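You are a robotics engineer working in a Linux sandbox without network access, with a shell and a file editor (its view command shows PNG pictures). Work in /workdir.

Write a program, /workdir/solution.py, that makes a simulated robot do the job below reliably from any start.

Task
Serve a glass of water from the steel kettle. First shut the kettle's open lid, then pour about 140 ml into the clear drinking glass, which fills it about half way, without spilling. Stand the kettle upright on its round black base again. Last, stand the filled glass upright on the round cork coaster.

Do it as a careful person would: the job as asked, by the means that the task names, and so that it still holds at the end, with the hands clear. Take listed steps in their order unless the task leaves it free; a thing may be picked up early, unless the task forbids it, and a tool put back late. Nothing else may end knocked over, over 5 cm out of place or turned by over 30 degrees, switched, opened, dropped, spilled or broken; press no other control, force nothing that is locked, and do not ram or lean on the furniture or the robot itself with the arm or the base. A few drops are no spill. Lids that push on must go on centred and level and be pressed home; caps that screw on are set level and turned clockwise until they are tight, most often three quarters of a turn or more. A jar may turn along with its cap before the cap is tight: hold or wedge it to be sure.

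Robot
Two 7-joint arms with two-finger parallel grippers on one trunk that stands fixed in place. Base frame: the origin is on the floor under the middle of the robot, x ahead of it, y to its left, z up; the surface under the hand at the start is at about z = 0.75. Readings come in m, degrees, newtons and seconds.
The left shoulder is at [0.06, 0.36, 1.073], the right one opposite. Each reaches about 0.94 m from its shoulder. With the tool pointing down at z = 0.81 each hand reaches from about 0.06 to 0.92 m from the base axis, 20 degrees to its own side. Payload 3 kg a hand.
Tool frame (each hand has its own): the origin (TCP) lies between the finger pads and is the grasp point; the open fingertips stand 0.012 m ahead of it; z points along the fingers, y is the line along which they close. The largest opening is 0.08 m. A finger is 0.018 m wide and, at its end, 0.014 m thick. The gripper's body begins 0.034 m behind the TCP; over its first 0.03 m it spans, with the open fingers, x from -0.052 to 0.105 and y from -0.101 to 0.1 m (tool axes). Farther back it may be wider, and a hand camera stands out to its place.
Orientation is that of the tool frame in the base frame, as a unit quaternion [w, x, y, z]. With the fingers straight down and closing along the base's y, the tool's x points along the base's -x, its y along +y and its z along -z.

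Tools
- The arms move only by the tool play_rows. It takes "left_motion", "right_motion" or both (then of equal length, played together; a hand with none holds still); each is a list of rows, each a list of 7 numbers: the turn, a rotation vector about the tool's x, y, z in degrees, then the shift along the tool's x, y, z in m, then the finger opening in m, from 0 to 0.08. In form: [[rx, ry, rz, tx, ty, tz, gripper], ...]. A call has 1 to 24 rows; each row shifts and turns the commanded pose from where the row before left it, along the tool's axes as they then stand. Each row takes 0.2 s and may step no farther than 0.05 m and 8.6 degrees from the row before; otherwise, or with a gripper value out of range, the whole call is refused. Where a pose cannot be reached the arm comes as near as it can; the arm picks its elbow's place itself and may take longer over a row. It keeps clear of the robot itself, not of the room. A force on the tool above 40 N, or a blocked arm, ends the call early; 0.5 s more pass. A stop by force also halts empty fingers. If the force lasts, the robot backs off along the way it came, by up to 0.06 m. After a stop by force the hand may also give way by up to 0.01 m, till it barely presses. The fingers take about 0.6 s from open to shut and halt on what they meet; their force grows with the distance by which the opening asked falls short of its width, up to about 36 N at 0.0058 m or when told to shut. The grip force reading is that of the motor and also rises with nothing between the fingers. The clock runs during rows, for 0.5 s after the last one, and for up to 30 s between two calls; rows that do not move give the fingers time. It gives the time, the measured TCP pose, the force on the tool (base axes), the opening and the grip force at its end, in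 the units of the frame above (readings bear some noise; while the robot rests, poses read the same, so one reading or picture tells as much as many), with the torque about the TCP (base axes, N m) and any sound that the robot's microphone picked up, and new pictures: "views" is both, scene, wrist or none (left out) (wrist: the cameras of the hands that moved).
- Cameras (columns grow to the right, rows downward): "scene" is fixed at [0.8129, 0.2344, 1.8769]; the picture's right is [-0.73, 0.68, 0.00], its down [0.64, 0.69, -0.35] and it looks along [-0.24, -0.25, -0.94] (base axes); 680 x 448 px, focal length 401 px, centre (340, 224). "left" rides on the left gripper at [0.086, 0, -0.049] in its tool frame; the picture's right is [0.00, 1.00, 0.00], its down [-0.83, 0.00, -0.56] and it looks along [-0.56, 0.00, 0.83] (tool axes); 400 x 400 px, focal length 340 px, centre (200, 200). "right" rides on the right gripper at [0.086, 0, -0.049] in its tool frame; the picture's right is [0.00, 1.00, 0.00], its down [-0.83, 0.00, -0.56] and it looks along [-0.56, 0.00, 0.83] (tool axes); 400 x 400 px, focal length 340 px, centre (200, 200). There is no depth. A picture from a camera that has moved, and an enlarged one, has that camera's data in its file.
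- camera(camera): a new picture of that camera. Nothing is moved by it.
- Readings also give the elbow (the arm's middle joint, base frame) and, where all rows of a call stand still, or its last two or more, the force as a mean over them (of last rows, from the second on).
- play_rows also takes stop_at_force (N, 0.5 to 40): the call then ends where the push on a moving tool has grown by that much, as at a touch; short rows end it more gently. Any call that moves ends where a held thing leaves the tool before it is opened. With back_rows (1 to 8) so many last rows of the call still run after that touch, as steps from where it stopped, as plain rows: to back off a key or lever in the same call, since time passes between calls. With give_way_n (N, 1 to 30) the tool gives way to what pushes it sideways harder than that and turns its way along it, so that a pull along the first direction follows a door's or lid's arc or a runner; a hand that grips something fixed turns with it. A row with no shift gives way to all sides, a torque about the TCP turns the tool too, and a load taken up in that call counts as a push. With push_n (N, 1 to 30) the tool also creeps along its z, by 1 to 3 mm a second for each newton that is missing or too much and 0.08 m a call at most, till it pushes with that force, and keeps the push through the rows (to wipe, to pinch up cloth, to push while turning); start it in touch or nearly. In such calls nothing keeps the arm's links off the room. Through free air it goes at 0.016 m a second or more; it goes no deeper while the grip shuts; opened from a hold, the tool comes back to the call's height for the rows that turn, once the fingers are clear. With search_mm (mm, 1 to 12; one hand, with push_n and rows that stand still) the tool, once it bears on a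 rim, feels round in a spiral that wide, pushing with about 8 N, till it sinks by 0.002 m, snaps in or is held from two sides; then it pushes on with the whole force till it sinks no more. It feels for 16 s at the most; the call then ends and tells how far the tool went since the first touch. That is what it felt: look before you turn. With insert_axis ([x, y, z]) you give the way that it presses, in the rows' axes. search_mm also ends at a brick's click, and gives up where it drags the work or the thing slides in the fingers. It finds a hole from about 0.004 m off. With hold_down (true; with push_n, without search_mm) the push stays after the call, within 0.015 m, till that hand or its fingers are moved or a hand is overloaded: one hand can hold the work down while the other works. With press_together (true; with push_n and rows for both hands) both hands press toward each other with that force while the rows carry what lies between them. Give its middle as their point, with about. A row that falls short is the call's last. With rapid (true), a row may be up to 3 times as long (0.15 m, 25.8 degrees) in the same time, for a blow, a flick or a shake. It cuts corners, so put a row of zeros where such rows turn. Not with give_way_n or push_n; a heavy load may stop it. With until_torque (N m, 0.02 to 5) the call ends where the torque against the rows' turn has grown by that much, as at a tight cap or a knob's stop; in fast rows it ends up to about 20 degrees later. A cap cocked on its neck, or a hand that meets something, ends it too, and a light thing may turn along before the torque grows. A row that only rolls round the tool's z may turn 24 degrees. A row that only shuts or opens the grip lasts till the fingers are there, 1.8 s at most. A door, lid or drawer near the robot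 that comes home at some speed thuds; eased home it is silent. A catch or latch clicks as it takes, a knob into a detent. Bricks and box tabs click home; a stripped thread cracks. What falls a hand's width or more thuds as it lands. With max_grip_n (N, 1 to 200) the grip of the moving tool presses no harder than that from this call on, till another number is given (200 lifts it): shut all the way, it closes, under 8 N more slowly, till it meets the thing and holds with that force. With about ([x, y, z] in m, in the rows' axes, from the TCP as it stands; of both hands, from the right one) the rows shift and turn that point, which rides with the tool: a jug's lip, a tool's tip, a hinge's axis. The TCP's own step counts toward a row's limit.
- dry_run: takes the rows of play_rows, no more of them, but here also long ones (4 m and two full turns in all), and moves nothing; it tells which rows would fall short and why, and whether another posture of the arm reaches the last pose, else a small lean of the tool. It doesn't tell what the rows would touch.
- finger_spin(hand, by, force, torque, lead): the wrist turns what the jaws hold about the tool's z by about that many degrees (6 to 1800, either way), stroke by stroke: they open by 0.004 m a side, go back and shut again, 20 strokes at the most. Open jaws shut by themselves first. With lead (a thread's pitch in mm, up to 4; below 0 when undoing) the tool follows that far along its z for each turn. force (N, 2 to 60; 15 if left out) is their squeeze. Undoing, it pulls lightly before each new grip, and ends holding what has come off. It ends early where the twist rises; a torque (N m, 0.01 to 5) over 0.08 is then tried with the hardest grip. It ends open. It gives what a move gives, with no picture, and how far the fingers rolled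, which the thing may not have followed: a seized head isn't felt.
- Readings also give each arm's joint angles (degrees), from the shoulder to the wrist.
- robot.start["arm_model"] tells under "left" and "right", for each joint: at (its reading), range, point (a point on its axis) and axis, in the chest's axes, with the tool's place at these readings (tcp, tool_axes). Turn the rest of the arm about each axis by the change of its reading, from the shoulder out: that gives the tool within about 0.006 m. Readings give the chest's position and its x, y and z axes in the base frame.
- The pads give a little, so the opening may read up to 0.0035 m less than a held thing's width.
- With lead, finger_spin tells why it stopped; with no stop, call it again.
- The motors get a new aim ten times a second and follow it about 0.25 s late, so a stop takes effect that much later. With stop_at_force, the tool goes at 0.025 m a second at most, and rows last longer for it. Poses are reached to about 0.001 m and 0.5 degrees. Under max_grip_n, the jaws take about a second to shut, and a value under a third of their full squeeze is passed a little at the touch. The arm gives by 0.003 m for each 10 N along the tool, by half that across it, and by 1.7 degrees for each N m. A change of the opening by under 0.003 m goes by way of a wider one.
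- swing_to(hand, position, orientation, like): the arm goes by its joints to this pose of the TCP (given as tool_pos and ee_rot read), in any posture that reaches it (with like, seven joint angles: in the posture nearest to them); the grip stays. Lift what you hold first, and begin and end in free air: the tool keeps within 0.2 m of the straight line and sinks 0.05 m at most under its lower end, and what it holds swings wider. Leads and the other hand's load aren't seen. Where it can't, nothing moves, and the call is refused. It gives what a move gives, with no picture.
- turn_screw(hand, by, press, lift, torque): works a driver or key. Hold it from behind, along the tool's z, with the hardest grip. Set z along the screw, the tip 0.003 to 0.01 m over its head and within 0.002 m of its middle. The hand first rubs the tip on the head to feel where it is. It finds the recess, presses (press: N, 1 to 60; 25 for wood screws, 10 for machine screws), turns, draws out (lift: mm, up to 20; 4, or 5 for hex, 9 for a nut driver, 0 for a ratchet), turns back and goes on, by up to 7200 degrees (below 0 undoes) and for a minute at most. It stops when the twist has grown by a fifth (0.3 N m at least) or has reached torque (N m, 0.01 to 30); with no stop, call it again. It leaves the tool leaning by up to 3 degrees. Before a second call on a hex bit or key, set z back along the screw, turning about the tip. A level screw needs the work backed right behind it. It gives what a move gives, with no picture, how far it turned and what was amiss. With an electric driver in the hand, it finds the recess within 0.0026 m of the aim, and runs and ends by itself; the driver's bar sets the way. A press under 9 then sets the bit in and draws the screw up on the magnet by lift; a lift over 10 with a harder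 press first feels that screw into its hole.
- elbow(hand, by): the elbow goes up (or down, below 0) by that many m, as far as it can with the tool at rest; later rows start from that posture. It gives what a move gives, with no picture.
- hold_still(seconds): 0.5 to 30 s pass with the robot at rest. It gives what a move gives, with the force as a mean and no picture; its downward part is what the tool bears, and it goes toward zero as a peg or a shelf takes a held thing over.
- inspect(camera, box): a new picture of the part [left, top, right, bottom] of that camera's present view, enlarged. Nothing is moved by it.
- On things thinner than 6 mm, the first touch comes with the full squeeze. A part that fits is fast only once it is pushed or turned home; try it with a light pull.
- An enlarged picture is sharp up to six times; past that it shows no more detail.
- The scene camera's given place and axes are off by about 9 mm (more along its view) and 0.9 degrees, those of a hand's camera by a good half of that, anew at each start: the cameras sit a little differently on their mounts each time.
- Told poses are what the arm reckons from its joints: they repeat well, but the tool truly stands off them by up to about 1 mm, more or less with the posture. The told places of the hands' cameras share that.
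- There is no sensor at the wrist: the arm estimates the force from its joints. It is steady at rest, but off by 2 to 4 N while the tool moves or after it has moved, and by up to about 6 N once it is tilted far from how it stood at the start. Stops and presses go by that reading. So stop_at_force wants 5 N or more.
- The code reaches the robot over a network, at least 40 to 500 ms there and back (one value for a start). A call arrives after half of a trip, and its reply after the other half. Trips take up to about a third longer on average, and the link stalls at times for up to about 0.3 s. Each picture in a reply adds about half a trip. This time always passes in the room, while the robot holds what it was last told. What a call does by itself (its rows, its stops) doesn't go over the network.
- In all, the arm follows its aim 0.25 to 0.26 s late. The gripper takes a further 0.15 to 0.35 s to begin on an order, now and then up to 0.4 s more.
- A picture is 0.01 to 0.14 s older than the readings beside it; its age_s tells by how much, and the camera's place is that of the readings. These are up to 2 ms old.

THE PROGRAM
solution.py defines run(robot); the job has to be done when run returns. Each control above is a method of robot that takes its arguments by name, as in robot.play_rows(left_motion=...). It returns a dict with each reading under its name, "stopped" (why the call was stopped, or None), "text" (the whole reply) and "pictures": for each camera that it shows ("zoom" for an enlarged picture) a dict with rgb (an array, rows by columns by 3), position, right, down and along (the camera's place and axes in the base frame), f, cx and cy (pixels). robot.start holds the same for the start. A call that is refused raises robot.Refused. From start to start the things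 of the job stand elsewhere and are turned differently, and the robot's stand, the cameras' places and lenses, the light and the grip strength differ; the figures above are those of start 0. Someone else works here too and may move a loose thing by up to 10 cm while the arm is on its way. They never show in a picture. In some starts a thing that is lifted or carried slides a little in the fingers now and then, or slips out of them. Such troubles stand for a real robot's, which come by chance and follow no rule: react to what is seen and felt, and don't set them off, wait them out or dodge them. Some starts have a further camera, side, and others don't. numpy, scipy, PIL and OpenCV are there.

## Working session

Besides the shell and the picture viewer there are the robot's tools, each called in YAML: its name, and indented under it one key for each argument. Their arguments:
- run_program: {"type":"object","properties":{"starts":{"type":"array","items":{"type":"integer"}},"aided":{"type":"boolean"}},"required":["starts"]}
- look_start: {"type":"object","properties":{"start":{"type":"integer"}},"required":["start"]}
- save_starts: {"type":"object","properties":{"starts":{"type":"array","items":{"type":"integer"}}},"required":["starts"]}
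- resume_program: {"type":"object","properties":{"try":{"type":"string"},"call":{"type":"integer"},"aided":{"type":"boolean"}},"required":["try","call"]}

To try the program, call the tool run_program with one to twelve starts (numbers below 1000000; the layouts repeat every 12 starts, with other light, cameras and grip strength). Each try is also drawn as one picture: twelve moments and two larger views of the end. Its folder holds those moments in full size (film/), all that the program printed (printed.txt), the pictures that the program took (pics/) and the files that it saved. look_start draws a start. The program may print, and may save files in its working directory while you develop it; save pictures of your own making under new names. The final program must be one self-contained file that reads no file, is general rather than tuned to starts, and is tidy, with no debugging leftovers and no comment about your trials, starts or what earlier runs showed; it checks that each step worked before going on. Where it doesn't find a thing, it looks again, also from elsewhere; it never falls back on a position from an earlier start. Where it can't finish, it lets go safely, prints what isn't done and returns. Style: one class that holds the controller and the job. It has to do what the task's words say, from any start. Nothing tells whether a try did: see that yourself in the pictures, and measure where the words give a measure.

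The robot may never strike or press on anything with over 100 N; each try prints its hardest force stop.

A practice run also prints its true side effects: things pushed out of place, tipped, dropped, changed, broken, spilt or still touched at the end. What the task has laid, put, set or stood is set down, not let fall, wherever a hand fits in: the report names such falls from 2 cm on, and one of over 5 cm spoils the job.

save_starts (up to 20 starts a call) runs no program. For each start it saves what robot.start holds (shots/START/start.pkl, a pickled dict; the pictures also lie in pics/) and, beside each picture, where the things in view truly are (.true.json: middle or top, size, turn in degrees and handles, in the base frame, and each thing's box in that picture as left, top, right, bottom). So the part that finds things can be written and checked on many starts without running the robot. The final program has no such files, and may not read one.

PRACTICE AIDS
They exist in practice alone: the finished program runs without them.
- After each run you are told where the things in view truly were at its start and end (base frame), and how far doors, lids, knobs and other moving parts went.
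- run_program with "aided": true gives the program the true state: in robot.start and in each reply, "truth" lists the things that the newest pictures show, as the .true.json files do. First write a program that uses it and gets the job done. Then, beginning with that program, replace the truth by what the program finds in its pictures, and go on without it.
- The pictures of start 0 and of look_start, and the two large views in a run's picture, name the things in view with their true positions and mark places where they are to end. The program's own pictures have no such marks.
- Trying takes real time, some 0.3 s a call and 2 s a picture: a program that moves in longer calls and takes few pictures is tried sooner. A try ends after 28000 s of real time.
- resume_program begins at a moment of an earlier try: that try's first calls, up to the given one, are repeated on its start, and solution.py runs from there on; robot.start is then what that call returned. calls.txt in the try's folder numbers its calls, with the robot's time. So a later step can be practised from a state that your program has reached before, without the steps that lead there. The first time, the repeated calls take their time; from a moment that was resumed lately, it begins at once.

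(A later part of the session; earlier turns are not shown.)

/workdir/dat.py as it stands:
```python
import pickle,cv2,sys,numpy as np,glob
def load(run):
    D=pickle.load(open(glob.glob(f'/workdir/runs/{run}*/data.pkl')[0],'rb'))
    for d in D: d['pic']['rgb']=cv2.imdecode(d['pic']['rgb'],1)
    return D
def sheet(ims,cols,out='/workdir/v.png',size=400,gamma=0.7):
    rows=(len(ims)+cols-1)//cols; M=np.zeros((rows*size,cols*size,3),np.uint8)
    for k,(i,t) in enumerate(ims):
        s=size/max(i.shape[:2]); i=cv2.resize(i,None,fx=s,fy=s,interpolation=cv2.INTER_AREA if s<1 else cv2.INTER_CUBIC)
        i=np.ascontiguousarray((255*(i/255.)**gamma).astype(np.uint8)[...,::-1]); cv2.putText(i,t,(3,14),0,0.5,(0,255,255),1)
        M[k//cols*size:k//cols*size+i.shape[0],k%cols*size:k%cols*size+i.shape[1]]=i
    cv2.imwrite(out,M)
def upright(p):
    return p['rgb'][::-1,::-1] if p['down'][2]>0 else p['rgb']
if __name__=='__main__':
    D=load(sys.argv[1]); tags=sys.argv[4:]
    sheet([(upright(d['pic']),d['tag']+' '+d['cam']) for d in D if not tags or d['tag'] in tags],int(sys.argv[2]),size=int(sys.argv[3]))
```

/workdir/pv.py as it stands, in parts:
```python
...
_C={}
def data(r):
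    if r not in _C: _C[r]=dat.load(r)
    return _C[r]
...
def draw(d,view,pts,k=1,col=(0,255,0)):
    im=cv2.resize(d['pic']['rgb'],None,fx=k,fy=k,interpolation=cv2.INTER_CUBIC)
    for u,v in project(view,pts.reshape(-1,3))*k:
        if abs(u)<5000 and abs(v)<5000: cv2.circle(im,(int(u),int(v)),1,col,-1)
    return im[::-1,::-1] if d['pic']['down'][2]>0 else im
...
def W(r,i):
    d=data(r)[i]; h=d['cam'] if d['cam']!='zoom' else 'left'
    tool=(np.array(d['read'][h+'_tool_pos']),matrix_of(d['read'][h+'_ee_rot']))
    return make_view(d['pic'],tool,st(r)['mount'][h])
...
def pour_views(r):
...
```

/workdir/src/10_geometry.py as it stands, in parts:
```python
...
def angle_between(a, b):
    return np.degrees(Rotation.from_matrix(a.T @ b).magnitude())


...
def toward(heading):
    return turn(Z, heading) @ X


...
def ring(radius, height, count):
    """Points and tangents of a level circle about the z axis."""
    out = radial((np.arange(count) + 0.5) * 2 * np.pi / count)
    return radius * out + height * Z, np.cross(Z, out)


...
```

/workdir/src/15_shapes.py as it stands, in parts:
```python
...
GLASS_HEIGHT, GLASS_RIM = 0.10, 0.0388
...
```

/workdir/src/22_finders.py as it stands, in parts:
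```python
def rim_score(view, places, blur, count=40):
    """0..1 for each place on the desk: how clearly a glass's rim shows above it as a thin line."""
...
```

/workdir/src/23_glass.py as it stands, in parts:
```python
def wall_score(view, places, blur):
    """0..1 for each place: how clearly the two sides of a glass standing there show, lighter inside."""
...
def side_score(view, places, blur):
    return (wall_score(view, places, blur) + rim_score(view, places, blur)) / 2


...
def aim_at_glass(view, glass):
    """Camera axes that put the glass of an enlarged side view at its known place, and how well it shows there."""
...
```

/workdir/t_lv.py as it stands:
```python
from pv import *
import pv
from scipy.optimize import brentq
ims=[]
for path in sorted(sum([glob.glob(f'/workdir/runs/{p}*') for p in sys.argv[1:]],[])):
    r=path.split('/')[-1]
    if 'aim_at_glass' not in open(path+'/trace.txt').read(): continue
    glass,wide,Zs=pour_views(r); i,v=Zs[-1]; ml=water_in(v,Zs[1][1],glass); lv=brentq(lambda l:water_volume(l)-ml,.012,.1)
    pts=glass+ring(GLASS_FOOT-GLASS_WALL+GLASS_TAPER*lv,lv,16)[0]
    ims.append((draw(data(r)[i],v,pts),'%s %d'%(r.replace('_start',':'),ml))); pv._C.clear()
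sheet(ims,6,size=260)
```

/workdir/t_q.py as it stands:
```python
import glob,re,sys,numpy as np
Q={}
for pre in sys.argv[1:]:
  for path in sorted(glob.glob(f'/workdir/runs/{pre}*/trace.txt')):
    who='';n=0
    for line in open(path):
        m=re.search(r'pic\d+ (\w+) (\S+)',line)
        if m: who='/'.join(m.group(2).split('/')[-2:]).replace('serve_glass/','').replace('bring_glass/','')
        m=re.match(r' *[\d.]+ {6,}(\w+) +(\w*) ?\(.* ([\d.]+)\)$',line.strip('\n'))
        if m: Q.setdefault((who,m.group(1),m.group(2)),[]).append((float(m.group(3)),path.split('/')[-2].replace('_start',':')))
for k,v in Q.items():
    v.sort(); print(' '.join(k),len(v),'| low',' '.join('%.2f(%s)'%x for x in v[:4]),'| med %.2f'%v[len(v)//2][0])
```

run_program:
  starts: [100,101,102,103,104,105,106,107,108,109,110,111]

```text
start 100: the program ran to its end; ended at 201 s after 147 calls; force stops 0; side effects: none; picture: runs/028_start100/film.png
truly, at the start (base frame, m): kettle lid middle [0.832, 0.001, 0.996], turned to 79.9 degrees (shut 0.0, open 80.0); kettle middle [0.832, 0.008, 0.858], turned -93.0 degrees; glass middle [0.46, 0.268, 0.8], turned 42.0 degrees; coaster top [0.362, 0.011, 0.756], turned -163.0 degrees; hair dryer middle [0.81, 0.474, 1.168], turned -89.0 degrees; coiled cord middle [0.773, 0.491, 1.014]; kettle switch middle [0.828, -0.066, 0.947], turned to 0.0 degrees (shut 0.0, open 14.0); spray bottle middle [0.665, -0.236, 0.853], turned -165.0 degrees
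truly, at the end (base frame, m): kettle lid middle [0.833, 0.039, 0.942], turned to -0.0 degrees (shut 0.0, open 80.0); kettle middle [0.834, 0.012, 0.858], turned -88.0 degrees; glass middle [0.361, 0.01, 0.806], turned 42.0 degrees; wall socket switch middle [0.419, 0.541, 1.076], turned to 0.0 degrees (shut 0.0, open 14.0)
truly, parts that move: kettle lid turns from 0 (shut) to 80 (open) degrees: 79.9 at the start, -0 to 79.9 on the way, -0 at the end; kettle switch turns from 0 (shut) to 14 (open) degrees: 0 at the start, 0 to 0 on the way, 0 at the end; spray trigger turns from 0 (shut) to 20 (open) degrees: -0 at the start, -0 to -0 on the way, -0 at the end; kettle socket switch turns from 0 (shut) to 14 (open) degrees: 14 at the start, 14 to 14 on the way, 14 at the end; left desk drawer slides from 0 (shut) to 350 (open) mm: 0 at the start, 0 to 0 on the way, 0 at the end; wall socket switch turns from 0 (shut) to 14 (open) degrees: 0 at the start, 0 to 0 on the way, 0 at the end
Served about 138 ml.
t 201.3 real 990

start 101: the program ran to its end; ended at 222 s after 151 calls; force stops 0; side effects: none; picture: runs/028_start101/film.png
truly, at the start (base frame, m): kettle lid middle [0.882, 0.001, 0.996], turned to 79.9 degrees (shut 0.0, open 80.0); kettle middle [0.882, 0.008, 0.858], turned -93.0 degrees; glass middle [0.496, 0.009, 0.8], turned 168.0 degrees; coaster top [0.462, -0.205, 0.756], turned 145.0 degrees; spray trigger middle [0.736, -0.23, 0.917], turned to -0.0 degrees (shut 0.0, open 20.0)
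truly, at the end (base frame, m): kettle lid middle [0.883, 0.039, 0.942], turned to -0.0 degrees (shut 0.0, open 80.0); kettle middle [0.882, 0.012, 0.858], turned -92.0 degrees; glass middle [0.459, -0.209, 0.806], turned 168.0 degrees; coaster top [0.462, -0.205, 0.756], turned 145.0 degrees
truly, parts that move: kettle lid turns from 0 (shut) to 80 (open) degrees: 79.9 at the start, -0 to 79.9 on the way, -0 at the end; spray trigger turns from 0 (shut) to 20 (open) degrees: -0 at the start, -0 to -0 on the way, -0 at the end; kettle switch turns from 0 (shut) to 14 (open) degrees: 0 at the start, 0 to 0 on the way, 0 at the end; kettle socket switch turns from 0 (shut) to 14 (open) degrees: 14 at the start, 14 to 14 on the way, 14 at the end; left desk drawer slides from 0 (shut) to 350 (open) mm: 0 at the start, 0 to 0 on the way, 0 at the end; middle desk drawer slides from 0 (shut) to 350 (open) mm: 0 at the start, 0 to 0 on the way, 0 at the end
Served about 142 ml.
t 221.6 real 993

start 102: the program ran to its end; ended at 228 s after 150 calls; force stops 0; side effects: none; picture: runs/028_start102/film.png
truly, at the start (base frame, m): kettle lid middle [0.882, 0.001, 0.996], turned to 79.9 degrees (shut 0.0, open 80.0); kettle middle [0.882, 0.008, 0.858], turned -93.0 degrees; glass middle [0.432, 0.281, 0.8], turned -147.0 degrees; coaster top [0.39, -0.136, 0.756], turned -9.0 degrees; spray trigger middle [0.736, -0.23, 0.917], turned to -0.0 degrees (shut 0.0, open 20.0); wall socket switch middle [0.469, 0.541, 1.076], turned to 0.0 degrees (shut 0.0, open 14.0); hair dryer middle [0.86, 0.474, 1.168], turned -89.0 degrees; hair dryer lead middle [0.823, 0.542, 1.217]; kettle switch middle [0.878, -0.066, 0.947], turned to 0.0 degrees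 (shut 0.0, open 14.0); coiled cord middle [0.823, 0.491, 1.014]; spray bottle middle [0.715, -0.236, 0.853], turned -165.0 degrees; red cloth middle [0.732, -0.131, 0.761], its own corners [[0.675, -0.186, 0.756], [0.659, -0.175, 0.757], [0.794, -0.171, 0.759], [0.808, -0.164, 0.756]], 43% lying open; tray middle [0.76, -0.167, 0.759], turned -93.0 degrees
truly, at the end (base frame, m): kettle lid middle [0.881, 0.039, 0.942], turned to -0.0 degrees (shut 0.0, open 80.0); kettle middle [0.881, 0.012, 0.858], turned -89.0 degrees; glass middle [0.388, -0.136, 0.806], turned -149.0 degrees
truly, parts that move: kettle lid turns from 0 (shut) to 80 (open) degrees: 79.9 at the start, -0 to 79.9 on the way, -0 at the end; spray trigger turns from 0 (shut) to 20 (open) degrees: -0 at the start, -0 to -0 on the way, -0 at the end; wall socket switch turns from 0 (shut) to 14 (open) degrees: 0 at the start, 0 to 0 on the way, 0 at the end; kettle switch turns from 0 (shut) to 14 (open) degrees: 0 at the start, 0 to 0 on the way, 0 at the end; kettle socket switch turns from 0 (shut) to 14 (open) degrees: 14 at the start, 14 to 14 on the way, 14 at the end; left desk drawer slides from 0 (shut) to 350 (open) mm: 0 at the start, 0 to 0 on the way, 0 at the end; middle desk drawer slides from 0 (shut) to 350 (open) mm: 0 at the start, 0 to 0 on the way, 0 at the end
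Served about 142 ml.
t 227.7 real 1042

start 103: the program ran to its end; ended at 239 s after 149 calls; force stops 0; side effects: none; picture: runs/028_start103/film.png
truly, at the start (base frame, m): kettle lid middle [0.832, 0.001, 0.996], turned to 79.9 degrees (shut 0.0, open 80.0); kettle middle [0.832, 0.008, 0.858], turned -93.0 degrees; glass middle [0.464, 0.186, 0.8], turned 104.0 degrees; coaster top [0.432, -0.272, 0.756], turned -36.0 degrees; spray trigger middle [0.686, -0.23, 0.917], turned to -0.0 degrees (shut 0.0, open 20.0); kettle switch middle [0.828, -0.066, 0.947], turned to 0.0 degrees (shut 0.0, open 14.0); spray bottle middle [0.665, -0.236, 0.853], turned -165.0 degrees; red cloth middle [0.682, -0.131, 0.761], its own corners [[0.625, -0.186, 0.756], [0.609, -0.174, 0.757], [0.744, -0.171, 0.759], [0.758, -0.164, 0.756]], 43% lying open; tray middle [0.71, -0.167, 0.759], turned -93.0 degrees
truly, at the end (base frame, m): kettle lid middle [0.836, 0.035, 0.942], turned to -0.0 degrees (shut 0.0, open 80.0); kettle middle [0.835, 0.008, 0.858], turned -90.0 degrees; glass middle [0.431, -0.272, 0.806], turned 103.0 degrees; coaster top [0.432, -0.272, 0.756], turned -36.0 degrees
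truly, parts that move: kettle lid turns from 0 (shut) to 80 (open) degrees: 79.9 at the start, -0 to 79.9 on the way, -0 at the end; spray trigger turns from 0 (shut) to 20 (open) degrees: -0 at the start, -0 to -0 on the way, -0 at the end; kettle switch turns from 0 (shut) to 14 (open) degrees: 0 at the start, 0 to 0 on the way, 0 at the end; kettle socket switch turns from 0 (shut) to 14 (open) degrees: 14 at the start, 14 to 14 on the way, 14 at the end; left desk drawer slides from 0 (shut) to 350 (open) mm: 0 at the start, 0 to 0 on the way, 0 at the end; middle desk drawer slides from 0 (shut) to 350 (open) mm: 0 at the start, 0 to 0 on the way, 0 at the end
Served about 145 ml.
t 238.4 real 1035

start 104: the program ran to its end; ended at 185 s after 146 calls; force stops 0; side effects: none; picture: runs/028_start104/film.png
truly, at the start (base frame, m): kettle lid middle [0.832, 0.001, 0.996], turned to 79.9 degrees (shut 0.0, open 80.0); kettle middle [0.832, 0.008, 0.858], turned -93.0 degrees; glass middle [0.755, 0.3, 0.8], turned 35.0 degrees; coaster top [0.464, -0.107, 0.756], turned 115.0 degrees; kettle switch middle [0.828, -0.066, 0.947], turned to 0.0 degrees (shut 0.0, open 14.0); coiled cord middle [0.773, 0.491, 1.014]; spray bottle middle [0.665, -0.236, 0.853], turned -165.0 degrees
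truly, at the end (base frame, m): kettle lid middle [0.831, 0.04, 0.942], turned to -0.0 degrees (shut 0.0, open 80.0); kettle middle [0.83, 0.013, 0.858], turned -92.0 degrees; glass middle [0.464, -0.106, 0.806], turned 36.0 degrees
truly, parts that move: kettle lid turns from 0 (shut) to 80 (open) degrees: 79.9 at the start, -0 to 79.9 on the way, -0 at the end; kettle switch turns from 0 (shut) to 14 (open) degrees: 0 at the start, 0 to 0 on the way, 0 at the end; spray trigger turns from 0 (shut) to 20 (open) degrees: -0 at the start, -0 to -0 on the way, -0 at the end; kettle socket switch turns from 0 (shut) to 14 (open) degrees: 14 at the start, 14 to 14 on the way, 14 at the end; left desk drawer slides from 0 (shut) to 350 (open) mm: 0 at the start, 0 to 0 on the way, 0 at the end
Served about 145 ml.
t 185.3 real 952

start 105: the program ran to its end; ended at 210 s after 153 calls; force stops 0; side effects: none; picture: runs/028_start105/film.png
truly, at the start (base frame, m): kettle lid middle [0.832, 0.001, 0.996], turned to 79.9 degrees (shut 0.0, open 80.0); kettle middle [0.832, 0.008, 0.858], turned -93.0 degrees; glass middle [0.712, 0.269, 0.8], turned -56.0 degrees; coaster top [0.348, 0.093, 0.756], turned 0.0 degrees; spray trigger middle [0.686, -0.23, 0.917], turned to -0.0 degrees (shut 0.0, open 20.0); kettle switch middle [0.828, -0.066, 0.947], turned to 0.0 degrees (shut 0.0, open 14.0); spray bottle middle [0.665, -0.236, 0.853], turned -165.0 degrees; red cloth middle [0.682, -0.131, 0.761], its own corners [[0.625, -0.186, 0.756], [0.609, -0.174, 0.757], [0.744, -0.171, 0.759], [0.758, -0.164, 0.756]], 43% lying open; tray middle [0.71, -0.167, 0.759], turned -93.0 degrees; hair dryer middle [0.81, 0.474, 1.168], turned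 -89.0 degrees; hair dryer lead middle [0.773, 0.542, 1.217]; coiled cord middle [0.773, 0.491, 1.014]
truly, at the end (base frame, m): kettle lid middle [0.83, 0.039, 0.942], turned to -0.0 degrees (shut 0.0, open 80.0); kettle middle [0.83, 0.011, 0.858], turned -89.0 degrees; glass middle [0.347, 0.094, 0.806], turned -52.0 degrees; coaster top [0.348, 0.093, 0.756], turned 0.0 degrees
truly, parts that move: kettle lid turns from 0 (shut) to 80 (open) degrees: 79.9 at the start, -0 to 79.9 on the way, -0 at the end; spray trigger turns from 0 (shut) to 20 (open) degrees: -0 at the start, -0 to -0 on the way, -0 at the end; kettle switch turns from 0 (shut) to 14 (open) degrees: 0 at the start, 0 to 0 on the way, 0 at the end; kettle socket switch turns from 0 (shut) to 14 (open) degrees: 14 at the start, 14 to 14 on the way, 14 at the end; left desk drawer slides from 0 (shut) to 350 (open) mm: 0 at the start, 0 to 0 on the way, 0 at the end
Served about 145 ml.
t 209.4 real 999

start 106: the program ran to its end; ended at 172 s after 142 calls; force stops 0; side effects: none; picture: runs/028_start106/film.png
truly, at the start (base frame, m): kettle lid middle [0.832, 0.001, 0.996], turned to 79.9 degrees (shut 0.0, open 80.0); kettle middle [0.832, 0.008, 0.858], turned -93.0 degrees; glass middle [0.499, 0.256, 0.8], turned -149.0 degrees; coaster top [0.515, 0.104, 0.756], turned -66.0 degrees; hair dryer switch middle [0.801, 0.463, 1.128], slid to -0.0 (shut 0.0, open 0.012); hair dryer middle [0.81, 0.474, 1.168], turned -89.0 degrees; coiled cord middle [0.773, 0.491, 1.014]; spray trigger middle [0.686, -0.23, 0.917], turned to -0.0 degrees (shut 0.0, open 20.0); kettle switch middle [0.828, -0.066, 0.947], turned to 0.0 degrees (shut 0.0, open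 14.0)
truly, at the end (base frame, m): kettle lid middle [0.833, 0.038, 0.942], turned to -0.0 degrees (shut 0.0, open 80.0); kettle middle [0.832, 0.011, 0.858], turned -93.0 degrees; glass middle [0.512, 0.104, 0.806], turned -148.0 degrees
truly, parts that move: kettle lid turns from 0 (shut) to 80 (open) degrees: 79.9 at the start, -0 to 79.9 on the way, -0 at the end; hair dryer switch slides from 0 (shut) to 12 (open) mm: -0 at the start, -0 to -0 on the way, -0 at the end; spray trigger turns from 0 (shut) to 20 (open) degrees: -0 at the start, -0 to -0 on the way, -0 at the end; kettle switch turns from 0 (shut) to 14 (open) degrees: 0 at the start, 0 to 0 on the way, 0 at the end; kettle socket switch turns from 0 (shut) to 14 (open) degrees: 14 at the start, 14 to 14 on the way, 14 at the end; left desk drawer slides from 0 (shut) to 350 (open) mm: 0 at the start, 0 to 0 on the way, 0 at the end
Served about 148 ml.
t 172.1 real 929

start 107: the program ran to its end; ended at 186 s after 143 calls; force stops 0; side effects: none; picture: runs/028_start107/film.png
truly, at the start (base frame, m): kettle lid middle [0.832, 0.001, 0.996], turned to 79.9 degrees (shut 0.0, open 80.0); kettle middle [0.832, 0.008, 0.858], turned -93.0 degrees; glass middle [0.639, 0.432, 0.8], turned -120.0 degrees; coaster top [0.39, 0.104, 0.756], turned 172.0 degrees; wall socket switch middle [0.419, 0.541, 1.076], turned to 0.0 degrees (shut 0.0, open 14.0); coiled cord middle [0.773, 0.491, 1.014]; hair dryer lead middle [0.773, 0.542, 1.217]; spray trigger middle [0.686, -0.23, 0.917], turned to -0.0 degrees (shut 0.0, open 20.0); kettle switch middle [0.828, -0.066, 0.947], turned to 0.0 degrees (shut 0.0, open 14.0)
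truly, at the end (base frame, m): kettle lid middle [0.835, 0.036, 0.942], turned to -0.0 degrees (shut 0.0, open 80.0); kettle middle [0.836, 0.008, 0.858], turned -88.0 degrees; glass middle [0.39, 0.104, 0.806], turned -120.0 degrees; wall socket switch middle [0.419, 0.541, 1.076], turned to 0.0 degrees (shut 0.0, open 14.0)
truly, parts that move: kettle lid turns from 0 (shut) to 80 (open) degrees: 79.9 at the start, -0 to 79.9 on the way, -0 at the end; wall socket switch turns from 0 (shut) to 14 (open) degrees: 0 at the start, 0 to 0 on the way, 0 at the end; spray trigger turns from 0 (shut) to 20 (open) degrees: -0 at the start, -0 to -0 on the way, -0 at the end; kettle switch turns from 0 (shut) to 14 (open) degrees: 0 at the start, 0 to 0 on the way, 0 at the end; kettle socket switch turns from 0 (shut) to 14 (open) degrees: 14 at the start, 14 to 14 on the way, 14 at the end; left desk drawer slides from 0 (shut) to 350 (open) mm: 0 at the start, 0 to 0 on the way, 0 at the end
Served about 136 ml.
t 185.8 real 936

start 108: the program ran to its end; ended at 299 s after 221 calls; force stops 0; side effects: none; picture: runs/028_start108/film.png
truly, at the start (base frame, m): kettle lid middle [0.832, 0.051, 0.996], turned to 79.9 degrees (shut 0.0, open 80.0); kettle middle [0.832, 0.058, 0.858], turned -93.0 degrees; glass middle [0.755, 0.38, 0.8], turned 98.0 degrees; coaster top [0.35, -0.117, 0.756], turned 128.0 degrees; spray trigger middle [0.686, -0.18, 0.917], turned to -0.0 degrees (shut 0.0, open 20.0); wall socket switch middle [0.419, 0.591, 1.076], turned to 0.0 degrees (shut 0.0, open 14.0); kettle switch middle [0.828, -0.016, 0.947], turned to 0.0 degrees (shut 0.0, open 14.0); spray bottle middle [0.665, -0.186, 0.853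], turned -165.0 degrees; hair dryer middle [0.81, 0.524, 1.168], turned -89.0 degrees; red cloth middle [0.682, -0.081, 0.761], its own corners [[0.625, -0.136, 0.756], [0.609, -0.124, 0.757], [0.744, -0.121, 0.759], [0.758, -0.114, 0.756]], 43% lying open; hair dryer lead middle [0.773, 0.592, 1.217]; tray middle [0.71, -0.117, 0.759], turned -93.0 degrees; coiled cord middle [0.773, 0.541, 1.014]
truly, at the end (base frame, m): kettle lid middle [0.834, 0.088, 0.942], turned to -0.0 degrees (shut 0.0, open 80.0); kettle middle [0.834, 0.061, 0.858], turned -90.0 degrees; glass middle [0.349, -0.119, 0.806], turned 99.0 degrees; coaster top [0.35, -0.117, 0.756], turned 128.0 degrees; wall socket switch middle [0.419, 0.591, 1.076], turned to 0.0 degrees (shut 0.0, open 14.0)
truly, parts that move: kettle lid turns from 0 (shut) to 80 (open) degrees: 79.9 at the start, -0 to 79.9 on the way, -0 at the end; spray trigger turns from 0 (shut) to 20 (open) degrees: -0 at the start, -0 to -0 on the way, -0 at the end; wall socket switch turns from 0 (shut) to 14 (open) degrees: 0 at the start, 0 to 0 on the way, 0 at the end; kettle switch turns from 0 (shut) to 14 (open) degrees: 0 at the start, 0 to 0 on the way, 0 at the end; kettle socket switch turns from 0 (shut) to 14 (open) degrees: 14 at the start, 14 to 14 on the way, 14 at the end; left desk drawer slides from 0 (shut) to 350 (open) mm: 0 at the start, 0 to 0 on the way, 0 at the end; middle desk drawer slides from 0 (shut) to 350 (open) mm: 0 at the start, 0 to 0 on the way, 0 at the end
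Served about 152 ml.
t 299.3 real 1054

start 109: the program ran to its end; ended at 194 s after 159 calls; force stops 0; side effects: none; picture: runs/028_start109/film.png
truly, at the start (base frame, m): kettle lid middle [0.882, 0.001, 0.996], turned to 79.9 degrees (shut 0.0, open 80.0); kettle middle [0.882, 0.008, 0.858], turned -93.0 degrees; glass middle [0.576, -0.026, 0.8], turned 12.0 degrees; coaster top [0.399, 0.196, 0.756], turned -74.0 degrees; spray bottle middle [0.715, -0.236, 0.853], turned -165.0 degrees; kettle switch middle [0.878, -0.066, 0.947], turned to 0.0 degrees (shut 0.0, open 14.0)
truly, at the end (base frame, m): kettle lid middle [0.883, 0.04, 0.942], turned to -0.0 degrees (shut 0.0, open 80.0); kettle middle [0.881, 0.013, 0.858], turned -92.0 degrees; glass middle [0.396, 0.197, 0.806], turned 2.0 degrees
truly, parts that move: kettle lid turns from 0 (shut) to 80 (open) degrees: 79.9 at the start, -0 to 79.9 on the way, -0 at the end; kettle switch turns from 0 (shut) to 14 (open) degrees: 0 at the start, 0 to 0 on the way, 0 at the end; spray trigger turns from 0 (shut) to 20 (open) degrees: -0 at the start, -0 to -0 on the way, -0 at the end; kettle socket switch turns from 0 (shut) to 14 (open) degrees: 14 at the start, 14 to 14 on the way, 14 at the end; left desk drawer slides from 0 (shut) to 350 (open) mm: 0 at the start, 0 to 0 on the way, 0 at the end; middle desk drawer slides from 0 (shut) to 350 (open) mm: 0 at the start, 0 to 0 on the way, 0 at the end
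Served about 147 ml.
t 194.4 real 951

start 110: the program ran to its end; ended at 162 s after 135 calls; force stops 0; side effects: none; picture: runs/028_start110/film.png
truly, at the start (base frame, m): kettle lid middle [0.832, 0.051, 0.996], turned to 79.9 degrees (shut 0.0, open 80.0); kettle middle [0.832, 0.058, 0.858], turned -93.0 degrees; glass middle [0.577, 0.441, 0.8], turned 5.0 degrees; coaster top [0.519, 0.217, 0.756], turned -155.0 degrees; hair dryer switch middle [0.801, 0.514, 1.128], slid to -0.0 (shut 0.0, open 0.012); hair dryer lead middle [0.773, 0.592, 1.217]; hair dryer middle [0.81, 0.524, 1.168], turned -89.0 degrees; coiled cord middle [0.773, 0.541, 1.014]; spray trigger middle [0.686, -0.18, 0.917], turned to -0.0 degrees (shut 0.0, open 20.0); kettle switch middle [0.828, -0.016, 0.947], turned to 0.0 degrees (shut 0.0, open 14.0); spray bottle middle [0.665, -0.186, 0.853], turned -165.0 degrees
truly, at the end (base frame, m): kettle lid middle [0.83, 0.088, 0.942], turned to -0.0 degrees (shut 0.0, open 80.0); kettle middle [0.831, 0.06, 0.858], turned -89.0 degrees; glass middle [0.517, 0.216, 0.806], turned 5.0 degrees; wall socket switch middle [0.419, 0.591, 1.076], turned to 0.0 degrees (shut 0.0, open 14.0)
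truly, parts that move: kettle lid turns from 0 (shut) to 80 (open) degrees: 79.9 at the start, -0 to 79.9 on the way, -0 at the end; hair dryer switch slides from 0 (shut) to 12 (open) mm: -0 at the start, -0 to -0 on the way, -0 at the end; spray trigger turns from 0 (shut) to 20 (open) degrees: -0 at the start, -0 to -0 on the way, -0 at the end; kettle switch turns from 0 (shut) to 14 (open) degrees: 0 at the start, 0 to 0 on the way, 0 at the end; kettle socket switch turns from 0 (shut) to 14 (open) degrees: 14 at the start, 14 to 14 on the way, 14 at the end; left desk drawer slides from 0 (shut) to 350 (open) mm: 0 at the start, 0 to 0 on the way, 0 at the end; wall socket switch turns from 0 (shut) to 14 (open) degrees: 0 at the start, 0 to 0 on the way, 0 at the end
Served about 145 ml.
t 162.2 real 906

start 111: the program ran to its end; ended at 235 s after 138 calls; force stops 0; side effects: none; picture: runs/028_start111/film.png
truly, at the start (base frame, m): kettle lid middle [0.782, 0.001, 0.996], turned to 79.9 degrees (shut 0.0, open 80.0); kettle middle [0.782, 0.008, 0.858], turned -93.0 degrees; glass middle [0.503, 0.398, 0.8], turned 148.0 degrees; coaster top [0.367, 0.161, 0.756], turned 43.0 degrees; hair dryer switch middle [0.751, 0.463, 1.128], slid to -0.0 (shut 0.0, open 0.012); hair dryer middle [0.76, 0.474, 1.168], turned -89.0 degrees; hair dryer lead middle [0.723, 0.542, 1.217]; wall socket switch middle [0.369, 0.541, 1.076], turned to 0.0 degrees (shut 0.0, open 14.0); kettle switch middle [0.778, -0.066, 0.947], turned to 0.0 degrees (shut 0.0, open 14.0); spray trigger middle [0.636, -0.23, 0.917], turned to -0.0 degrees (shut 0.0, open 20.0); coiled cord middle [0.723, 0.491, 1.014]; spray bottle middle [0.615, -0.236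, 0.853], turned -165.0 degrees; red cloth middle [0.632, -0.131, 0.761], its own corners [[0.575, -0.186, 0.756], [0.559, -0.174, 0.757], [0.694, -0.171, 0.759], [0.708, -0.164, 0.756]], 43% lying open; tray middle [0.66, -0.167, 0.759], turned -93.0 degrees
truly, at the end (base frame, m): kettle lid middle [0.781, 0.038, 0.942], turned to -0.0 degrees (shut 0.0, open 80.0); kettle middle [0.781, 0.011, 0.858], turned -90.0 degrees; glass middle [0.366, 0.158, 0.806], turned 118.0 degrees; coaster top [0.367, 0.161, 0.756], turned 43.0 degrees; wall socket switch middle [0.369, 0.541, 1.076], turned to 0.0 degrees (shut 0.0, open 14.0); hair dryer lead middle [0.723, 0.542, 1.217]; hair dryer middle [0.76, 0.474, 1.168], turned -89.0 degrees; hair dryer switch middle [0.751, 0.463, 1.128], slid to -0.0 (shut 0.0, open 0.012)
truly, parts that move: kettle lid turns from 0 (shut) to 80 (open) degrees: 79.9 at the start, -0 to 79.9 on the way, -0 at the end; hair dryer switch slides from 0 (shut) to 12 (open) mm: -0 at the start, -0 to -0 on the way, -0 at the end; wall socket switch turns from 0 (shut) to 14 (open) degrees: 0 at the start, 0 to 0 on the way, 0 at the end; kettle switch turns from 0 (shut) to 14 (open) degrees: 0 at the start, 0 to 0 on the way, 0 at the end; spray trigger turns from 0 (shut) to 20 (open) degrees: -0 at the start, -0 to -0 on the way, -0 at the end; kettle socket switch turns from 0 (shut) to 14 (open) degrees: 14 at the start, 14 to 14 on the way, 14 at the end; left desk drawer slides from 0 (shut) to 350 (open) mm: 0 at the start, 0 to 0 on the way, 0 at the end
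Served about 142 ml.
t 235.0 real 1028
```

```bash
cd /workdir; python t_q.py 028 2>&1 | tail -30; python summ.py 028 2>&1 | cut -c1-260 | grep -v "lip in hand"; python t_lv.py 028 2>&1 | tail -15
```

```text
calibrate finger_fit  24 | low 0.42(028:103) 0.43(028:100) 0.43(028:100) 0.43(028:102) | med 0.45
shut_lid/scan_for_kettle find_kettle  12 | low 0.61(028:111) 0.61(028:100) 0.61(028:103) 0.63(028:107) | med 0.64
shut_lid/look_at_lid find_kettle  24 | low 0.59(028:103) 0.61(028:100) 0.61(028:108) 0.61(028:103) | med 0.64
scan find_round rim_score 23 | low 0.30(028:100) 0.31(028:109) 0.32(028:102) 0.33(028:108) | med 0.73
scan find_round cork_score 41 | low 0.28(028:108) 0.28(028:103) 0.29(028:108) 0.29(028:103) | med 0.64
hover find_round rim_score 87 | low 0.18(028:106) 0.49(028:103) 0.50(028:104) 0.51(028:106) | med 0.80
bring_glass find_round rim_score 26 | low 0.70(028:104) 0.75(028:111) 0.77(028:101) 0.79(028:103) | med 0.86
take_kettle/face_handle find_kettle  14 | low 0.37(028:102) 0.39(028:103) 0.40(028:104) 0.40(028:109) | med 0.41
take_kettle/face_handle refine_kettle  14 | low 0.31(028:110) 0.34(028:104) 0.36(028:111) 0.38(028:109) | med 0.41
pour/zoom_on_glass aim_at_glass  14 | low 0.50(028:108) 0.52(028:108) 0.52(028:108) 0.62(028:105) | med 0.65
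pour refine_held  12 | low 0.26(028:103) 0.26(028:108) 0.27(028:100) 0.27(028:106) | med 0.30
put_kettle_back/seat_kettle find_round base_score 14 | low 0.69(028:108) 0.70(028:105) 0.70(028:108) 0.70(028:108) | med 0.71
put_kettle_back/seat_kettle refine_held  14 | low 0.43(028:108) 0.43(028:106) 0.44(028:100) 0.45(028:108) | med 0.46
put_kettle_back find_kettle  14 | low 0.50(028:108) 0.52(028:110) 0.53(028:105) 0.53(028:108) | med 0.54
centre_on_coaster find_round cork_score 15 | low 0.40(028:102) 0.40(028:101) 0.40(028:108) 0.41(028:100) | med 0.42
bring_glass find_round cork_score 12 | low 0.39(028:100) 0.43(028:110) 0.45(028:102) 0.45(028:101) | med 0.48
hover/scan find_round rim_score 1 | low 0.89(028:106) | med 0.89
028_start100 ml [14, 53, 85, 118, 136, 138]
    glass w |75.8 75.8 75.8 75.8 75.8 75.8 75.8 75.8 75.8 75.8 75.8 |76.0 76.0 76.0 76.0 76.0 76.0 76.0 76.0 76.0 76.0 76.0 76.0 76.0 76.0 76.0 76.0
028_start101 ml [10, 33, 64, 96, 124, 139, 141]
    glass w |76.0 76.0 76.0 76.0 76.0 76.0 76.0 76.0 76.0 76.0 76.0 76.0 |76.0 76.0 76.0 76.0 76.0 76.0 76.0 76.0 76.0 76.0 76.0 76.0 76.0 76.0 76.0 76.0 76.0 76.0 76.0
028_start102 ml [31, 60, 99, 123, 139, 141]
    glass w |75.5 75.5 75.5 75.5 75.5 75.5 75.5 75.5 75.5 75.5 75.5 75.5 75.5 75.5 |75.5 75.5 75.5 75.5 75.5 75.5 75.5 75.5 75.5 75.5 75.5 75.5 75.5 75.5 75.5 75.5 75.5 75.5
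028_start103 ml [39, 75, 104, 124, 143, 145]
    glass w |74.5 74.5 74.5 74.5 74.5 74.5 74.5 74.5 74.5 74.5 74.5 |74.1 74.1 74.1 74.1 74.1 74.1 74.1 74.1 74.1 74.1 74.1 74.1 74.1 74.1 74.1 74.1 74.1 74.1
028_start104 ml [19, 53, 80, 113, 126, 140, 145]
    glass w |76.1 76.1 76.1 76.1 76.1 76.1 76.1 76.1 76.1 |76.1 76.1 76.1 76.1 76.1 76.1 76.1 76.1 76.1 76.1 76.1 76.1 76.1 76.1 76.1 76.1
028_start105 ml [10, 38, 71, 99, 124, 140, 144]
    glass w |75.0 75.0 75.0 75.0 75.0 75.0 |75.2 75.2 75.2 75.2 75.2 75.2 75.2 75.2 75.2 75.2 75.2 74.6 |74.4 74.4 74.4 74.4 74.4 74.4
028_start106 ml [24, 61, 84, 113, 124, 138, 148]
    glass w |75.5 75.5 75.5 75.5 75.5 |75.5 75.5 75.5 75.5 75.5 75.5 75.5 75.5 75.5 75.5 75.5 75.5
028_start107 ml [48, 88, 114, 131, 136]
    glass w |75.1 75.1 75.1 75.1 75.1 75.1 75.1 75.1 75.1 75.1 75.1 75.1 75.1 |76.0 76.0 76.0 76.0 76.0 76.0 76.0 76.0 76.0 76.0 76.0 76.0 76.0 76.0
028_start108 ml [32, 53, 90, 116, 130, 145, 151]
    glass w |75.2 75.2 75.2 75.2 75.2 75.2 75.2 75.2 75.2 |75.4 75.4 75.4 75.4 75.4 75.4 75.4 75.4 75.4 75.4 75.4 75.4 75.4 75.4 75.4 75.4 75.4 75.4
028_start109 ml [34, 79, 101, 121, 137, 147]
    glass w |76.1 76.1 78.0 |74.4 74.4 74.4 74.4 74.4 74.4 74.4 74.4 74.4 |74.4 74.4 74.4 74.4 74.4 74.4 74.4 74.4 74.4 74.4 74.4 74.4 74.4 74.4 74.4
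028_start110 ml [15, 37, 70, 105, 120, 134, 144]
    glass w |75.8 75.8 75.8 75.8 75.8 75.8 75.8 75.8 75.8 75.8 |75.2 75.2 75.2 75.2 75.2 75.2 75.2 75.2 75.2
028_start111 ml [17, 53, 86, 116, 137, 141]
    glass w |75.6 75.6 75.6 75.6 75.6 75.6 75.6 75.6 75.6 75.6 75.6 75.6 |76.0 76.0 76.0 76.0 76.0 76.0 76.0 76.0 76.0 76.0 76.0 76.0
```

View /workdir/runs/028_start108/film.png

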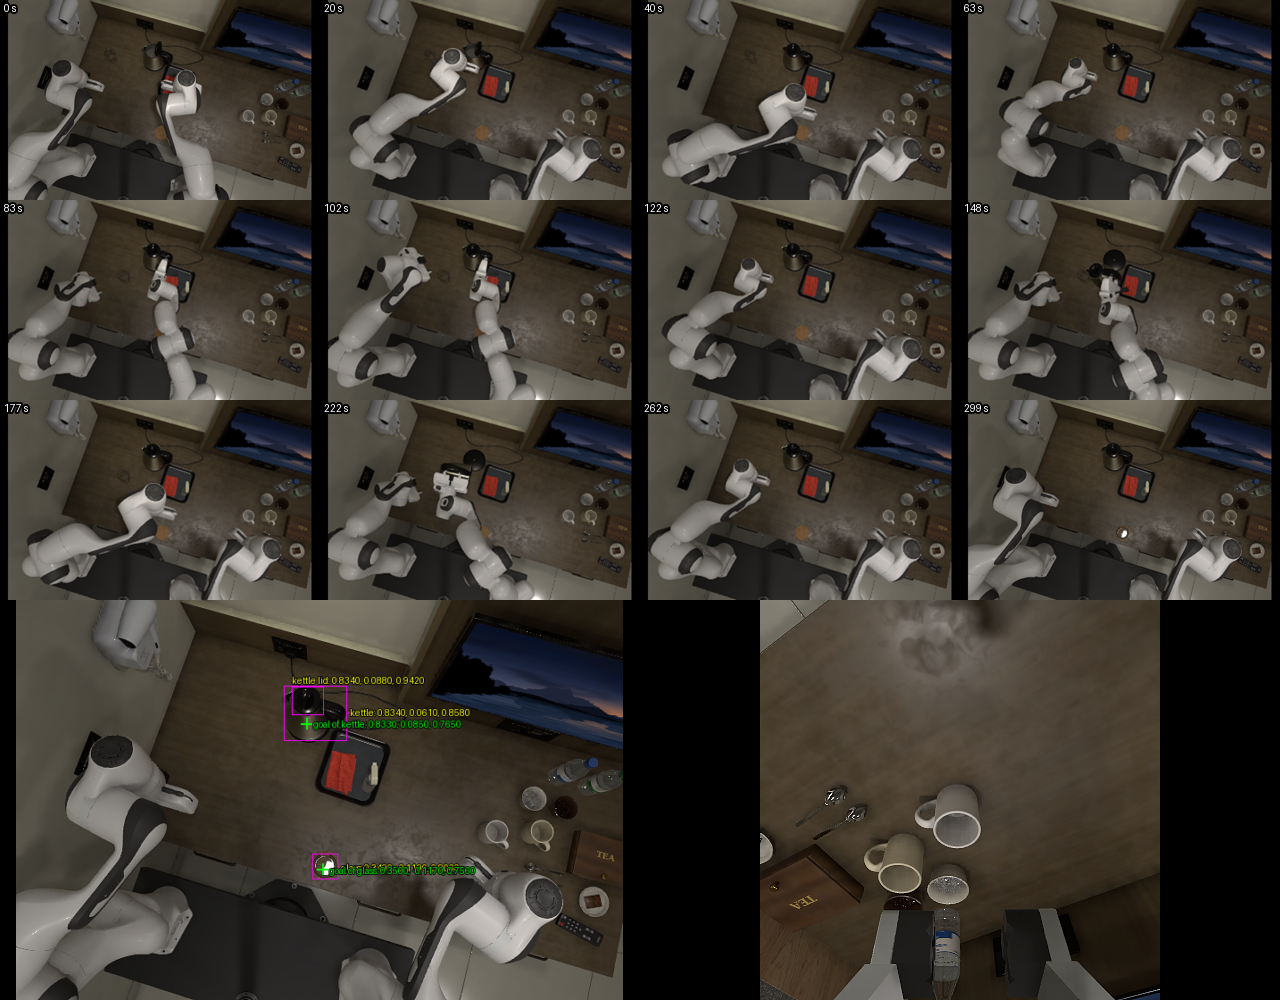

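```bash
cd /workdir && cat pv.py; cat t_sw2.py; grep -n "aim_at_glass\|zoom pour" runs/028_start108/trace.txt | head -20; cat t_lv.py
```

```text
import glob,pickle,sys,time
import numpy as np,cv2
for f in sorted(glob.glob('/workdir/src/[12]*.py')): exec(compile(open(f).read(),f,'exec'))
import dat
from dat import sheet
np.set_printoptions(precision=4,suppress=True,linewidth=200)
RUNS=[f.split('/')[-1] for f in sorted(glob.glob('/workdir/runs/01[235]_*'))]
_C={}
def data(r):
    if r not in _C: _C[r]=dat.load(r)
    return _C[r]
def pick(r,tag,cam=None): return [d for d in data(r) if d['tag']==tag and (cam is None or d['cam']==cam)]
def toolof(r,d):
    "tool pose from the told camera pose"
    h=d['cam'] if d['cam']!='zoom' else 'left'
    s=pick(r,'start',h)[0]; p0=np.array(s['read'][h+'_tool_pos']); R0=matrix_of(s['read'][h+'_ee_rot'])
    A=lambda p:np.array([p['right'],p['down'],p['along']]).T
    R=A(d['pic'])@A(s['pic']).T@R0
    return d['pic']['position']-R@R0.T@(s['pic']['position']-p0),R
try: MOUNT=pickle.load(open('/workdir/mount.pkl','rb'))
except Exception: MOUNT={}
def calib(r,h):
    ds=[pick(r,t,h)[0] for t in('fing0','fing0.04')]
    ws=[d['read'].get(h+'_grip_width',w) for d,w in zip(ds,(0,0.04))]
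    return finger_fit([make_view(d['pic']) for d in ds],toolof(r,ds[0]),ws)
def V(r,d): return make_view(d['pic'],toolof(r,d),MOUNT[r,d['cam'] if d['cam']!='zoom' else 'left'])
def tr(r,d,name):
    D=data(r); i=[k for k,x in enumerate(D) if x is d][0]
    for x in D[i::-1]+D[i:]:
        for t in x['truth'] or []:
            if t['name']==name: return t
def draw(d,view,pts,k=1,col=(0,255,0)):
    im=cv2.resize(d['pic']['rgb'],None,fx=k,fy=k,interpolation=cv2.INTER_CUBIC)
    for u,v in project(view,pts.reshape(-1,3))*k:
        if abs(u)<5000 and abs(v)<5000: cv2.circle(im,(int(u),int(v)),1,col,-1)
    return im[::-1,::-1] if d['pic']['down'][2]>0 else im
# ---- runs made with dev/trace.py
def st(r): return pickle.load(open(glob.glob(f'/workdir/runs/{r}*/state.pkl')[0],'rb'))
def W(r,i):
    d=data(r)[i]; h=d['cam'] if d['cam']!='zoom' else 'left'
    tool=(np.array(d['read'][h+'_tool_pos']),matrix_of(d['read'][h+'_ee_rot']))
    return make_view(d['pic'],tool,st(r)['mount'][h])
def outline_pts(view,place,axes,seated=True):
    eyes=((view['position']-place)@axes)[None,None]
    return np.vstack([place+(np.broadcast_to(p,(1,)+p.shape[-2:])[0][np.broadcast_to(w,(1,p.shape[-2]))[0]>0])@axes.T for k,p,t,w in all_edges(eyes,seated)])
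import re
def pour_views(r):
    "zoom views of the first pour, with the glass place the program used"
    D=data(r); T=open(glob.glob(f'/workdir/runs/{r}*/trace.txt')[0]).read()
    T=T[:T.index('aim_at_glass')]; glass=np.array([float(x) for x in re.findall(r'rim_score \(\[(.*?)\]',T)[-1].split()])
    i0=[i for i,d in enumerate(D) if d['tag'].startswith('pour') and d['cam']=='left'][0]
    wide=W(r,i0); wide['axes'],wide['q']=aim_at_glass(dict(make_view([d for d in D if d['cam']=='zoom'][0]['pic']),position=wide['position'],axes=wide['axes']),glass)
    Zs=[(i,dict(make_view(d['pic']),position=wide['position'],axes=wide['axes'])) for i,d in enumerate(D) if d['cam']=='zoom']
    return glass,wide,Zs
from pv import *
out=[];M=[]
for path in sorted(glob.glob('/workdir/runs/018_*')+glob.glob('/workdir/runs/02[0356789]_*')+glob.glob('/workdir/runs/0[3-9]?_*')):
    if not glob.glob(path+'/log.pkl'): continue
    L=pickle.load(open(path+'/log.pkl','rb')); S=pickle.load(open(path+'/state.pkl','rb'))
    for l in L:
        if l['call']=='swing_to':
            h=l['kw']['hand']; out.append((abs(np.array(l['kw']['like'])-l[h+'_joint angles']).max().round(),path[-11:],h,l['who'][-30:],np.round(l['kw']['like'])[:3],l[h+'_joint angles'][:3]))
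    M.append(min((round(S['wall']-leftmost(S['arms']['left'],np.array(l['left_joint angles'])),3),path[-11:],l['who'][-30:]) for l in L if 'left_tool_pos' in l))
print(len(out),np.percentile([o[0] for o in out],[50,90,99]))
for o in sorted(out,key=lambda o:-o[0])[:10]: print(*o)
for m in sorted(M)[:6]: print(m)
84:  89.3 #66 pic17 zoom pour/zoom_on_glass 
85:  89.3       aim_at_glass  (ypr[ 44.9  -0.3 111.1] 0.504)
134: 147.6 #103 pic28 zoom pour/zoom_on_glass 
135: 147.6       aim_at_glass  (ypr[ 45.   -0.2 110.9] 0.519)
184: 206.8 #140 pic39 zoom pour/zoom_on_glass 
185: 206.8       aim_at_glass  (ypr[ 44.9  -0.5 110.7] 0.523)
190: 210.7 #144 pic41 zoom pour/zoom_on_glass 
191: 210.7 #145 pic42 zoom pour/measure/zoom_on_glass 
194: 212.3 #147 pic43 zoom pour/measure/zoom_on_glass 
197: 213.8 #149 pic44 zoom pour/measure/zoom_on_glass 
200: 215.4 #151 pic45 zoom pour/measure/zoom_on_glass 
203: 216.7 #153 pic46 zoom pour/measure/zoom_on_glass 
206: 218.2 #155 pic47 zoom pour/measure/zoom_on_glass 
209: 219.7 #157 pic48 zoom pour/measure/zoom_on_glass 
212: 221.2 #159 pic49 zoom pour/measure/zoom_on_glass 
215: 222.3 #161 pic50 zoom pour/measure/zoom_on_glass 
218: 223.4 #163 pic51 zoom pour/measure/zoom_on_glass 
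221: 224.5 #165 pic52 zoom pour/measure/zoom_on_glass 
224: 225.4 #167 pic53 zoom pour/measure/zoom_on_glass 
227: 226.3 #169 pic54 zoom pour/measure/zoom_on_glass 
from pv import *
import pv
from scipy.optimize import brentq
ims=[]
for path in sorted(sum([glob.glob(f'/workdir/runs/{p}*') for p in sys.argv[1:]],[])):
    r=path.split('/')[-1]
    if 'aim_at_glass' not in open(path+'/trace.txt').read(): continue
    glass,wide,Zs=pour_views(r); i,v=Zs[-1]; ml=water_in(v,Zs[1][1],glass); lv=brentq(lambda l:water_volume(l)-ml,.012,.1)
    pts=glass+ring(GLASS_FOOT-GLASS_WALL+GLASS_TAPER*lv,lv,16)[0]
    ims.append((draw(data(r)[i],v,pts),'%s %d'%(r.replace('_start',':'),ml))); pv._C.clear()
sheet(ims,6,size=260)
```

View /workdir/v.png

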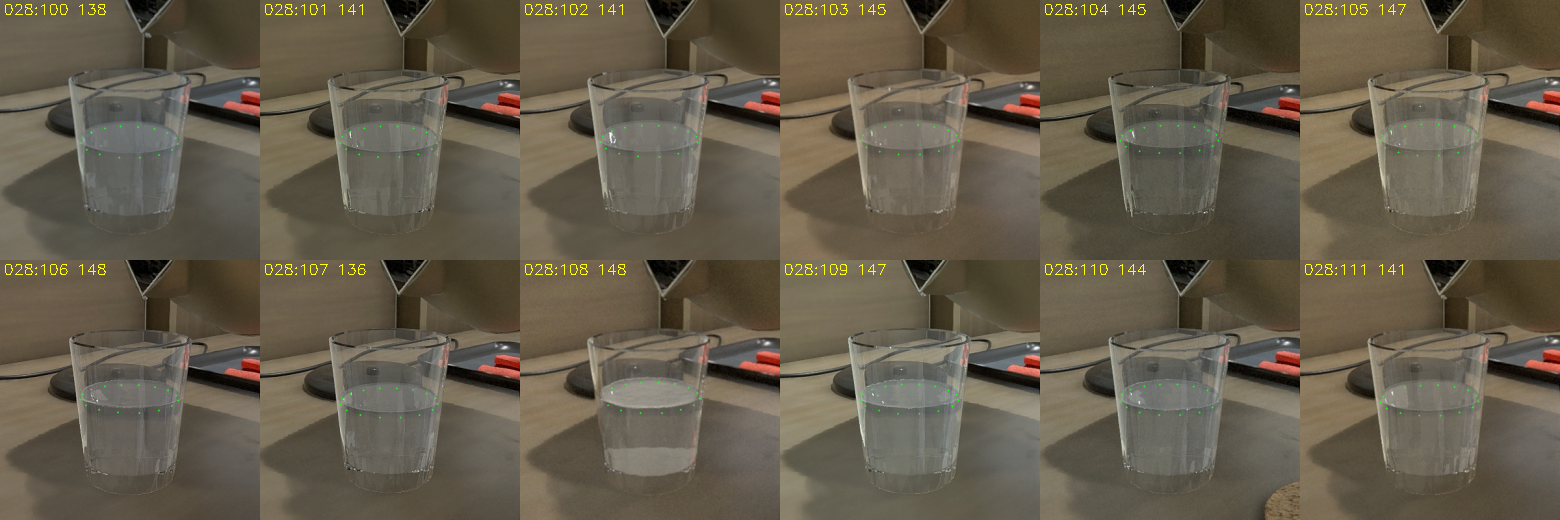

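```bash
cd /workdir && cat t_aim2.py; cat > t_aim3.py <<'E'
from pv import *
import pv
rows=[];ims=[]
for path in sorted(sum([glob.glob(f'/workdir/runs/{p}*') for p in sys.argv[1:]],[])):
    r=path.split('/')[-1]
    if not glob.glob(path+'/trace.txt') or 'aim_at_glass' not in open(path+'/trace.txt').read(): continue
    glass,wide,Zs=pour_views(r); i,v=Zs[0]
    i0=[i for i,d in enumerate(data(r)) if d['tag'].startswith('pour') and d['cam']=='left'][0]; w0=W(r,i0)
    out='%s true w %.2f r %.2f turn %.2f | show %.2f'%(r,wall_score(v,glass[None],1.0)[0],rim_score(v,glass[None],1.0)[0],angle_between(w0['axes'],wide['axes']),min(side_score(z,glass[None],1.5)[0] for _,z in Zs[1:] ) )
    v0=dict(v,axes=w0['axes']); f=[]
    for a in (45,-45,135,-135):
        g=glass+0.04*toward(a); ax,q=aim_at_glass(v0,g); vv=dict(v0,axes=ax); f.append('%.2f/%.2f'%(wall_score(vv,g[None],1.0)[0],rim_score(vv,g[None],1.0)[0]))
    print(out,' false',*f,flush=True)
    if r.endswith(('108','106','103')): ims.append((draw(data(r)[i],v,glass+ring(GLASS_RIM,GLASS_HEIGHT,16)[0]),r))
    pv._C.clear()
sheet(ims,3,size=480)
E
timeout 560 python t_aim3.py 028
```

```text
from pv import *
import pv
from multiprocessing import Pool
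def one(path):
    r=path.split('/')[-1]; T=open(path+'/trace.txt').read()
    if 'aim_at_glass' not in T: return '-'
    glass,wide,Zs=pour_views(r); z=Zs[0][1]; o=[]
    for g in [glass]+[glass+.04*toward(h) for h in (-45,135,45)]:
        v=dict(z,axes=aim_at_glass(z,g)[0]); o.append('%.2f/%.2f'%(rim_score(v,g[None],1.0)[0],wall_score(v,g[None],1.0)[0]))
    pv._C.clear(); return r.replace('_start',':')+' '+' '.join(o)
with Pool(2) as P: print('\n'.join(P.map(one,sorted(glob.glob('/workdir/runs/02[03]_*'))[::2])))
028_start100 true w 0.76 r 0.55 turn 0.26 | show 0.61  false 0.13/0.32 0.55/0.46 0.36/0.45 0.20/0.32
028_start101 true w 0.77 r 0.55 turn 0.39 | show 0.63  false 0.21/0.20 0.50/0.41 0.42/0.35 0.07/0.37
028_start102 true w 0.74 r 0.58 turn 0.26 | show 0.60  false 0.21/0.31 0.60/0.36 0.40/0.38 0.06/0.36
028_start103 true w 0.79 r 0.48 turn 0.46 | show 0.60  false 0.16/0.20 0.48/0.38 0.42/0.37 0.21/0.34
028_start104 true w 0.81 r 0.52 turn 0.23 | show 0.61  false 0.19/0.24 0.57/0.37 0.48/0.42 0.26/0.33
028_start105 true w 0.76 r 0.48 turn 0.38 | show 0.60  false 0.21/0.32 0.47/0.37 0.42/0.43 0.23/0.34
028_start106 true w 0.69 r 0.56 turn 0.20 | show 0.60  false 0.12/0.24 0.53/0.40 0.39/0.43 0.14/0.33
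028_start107 true w 0.77 r 0.50 turn 0.70 | show 0.60  false 0.15/0.22 0.58/0.40 0.36/0.36 0.17/0.35
028_start108 true w 0.53 r 0.48 turn 0.10 | show 0.45  false 0.08/0.31 0.49/0.44 0.37/0.47 0.13/0.33
028_start109 true w 0.75 r 0.55 turn 0.58 | show 0.62  false 0.14/0.19 0.51/0.44 0.39/0.39 0.18/0.29
028_start110 true w 0.79 r 0.56 turn 0.11 | show 0.63  false 0.14/0.34 0.54/0.46 0.42/0.40 0.14/0.40
028_start111 true w 0.81 r 0.59 turn 0.14 | show 0.65  false 0.17/0.33 0.47/0.44 0.42/0.45 0.19/0.39
```

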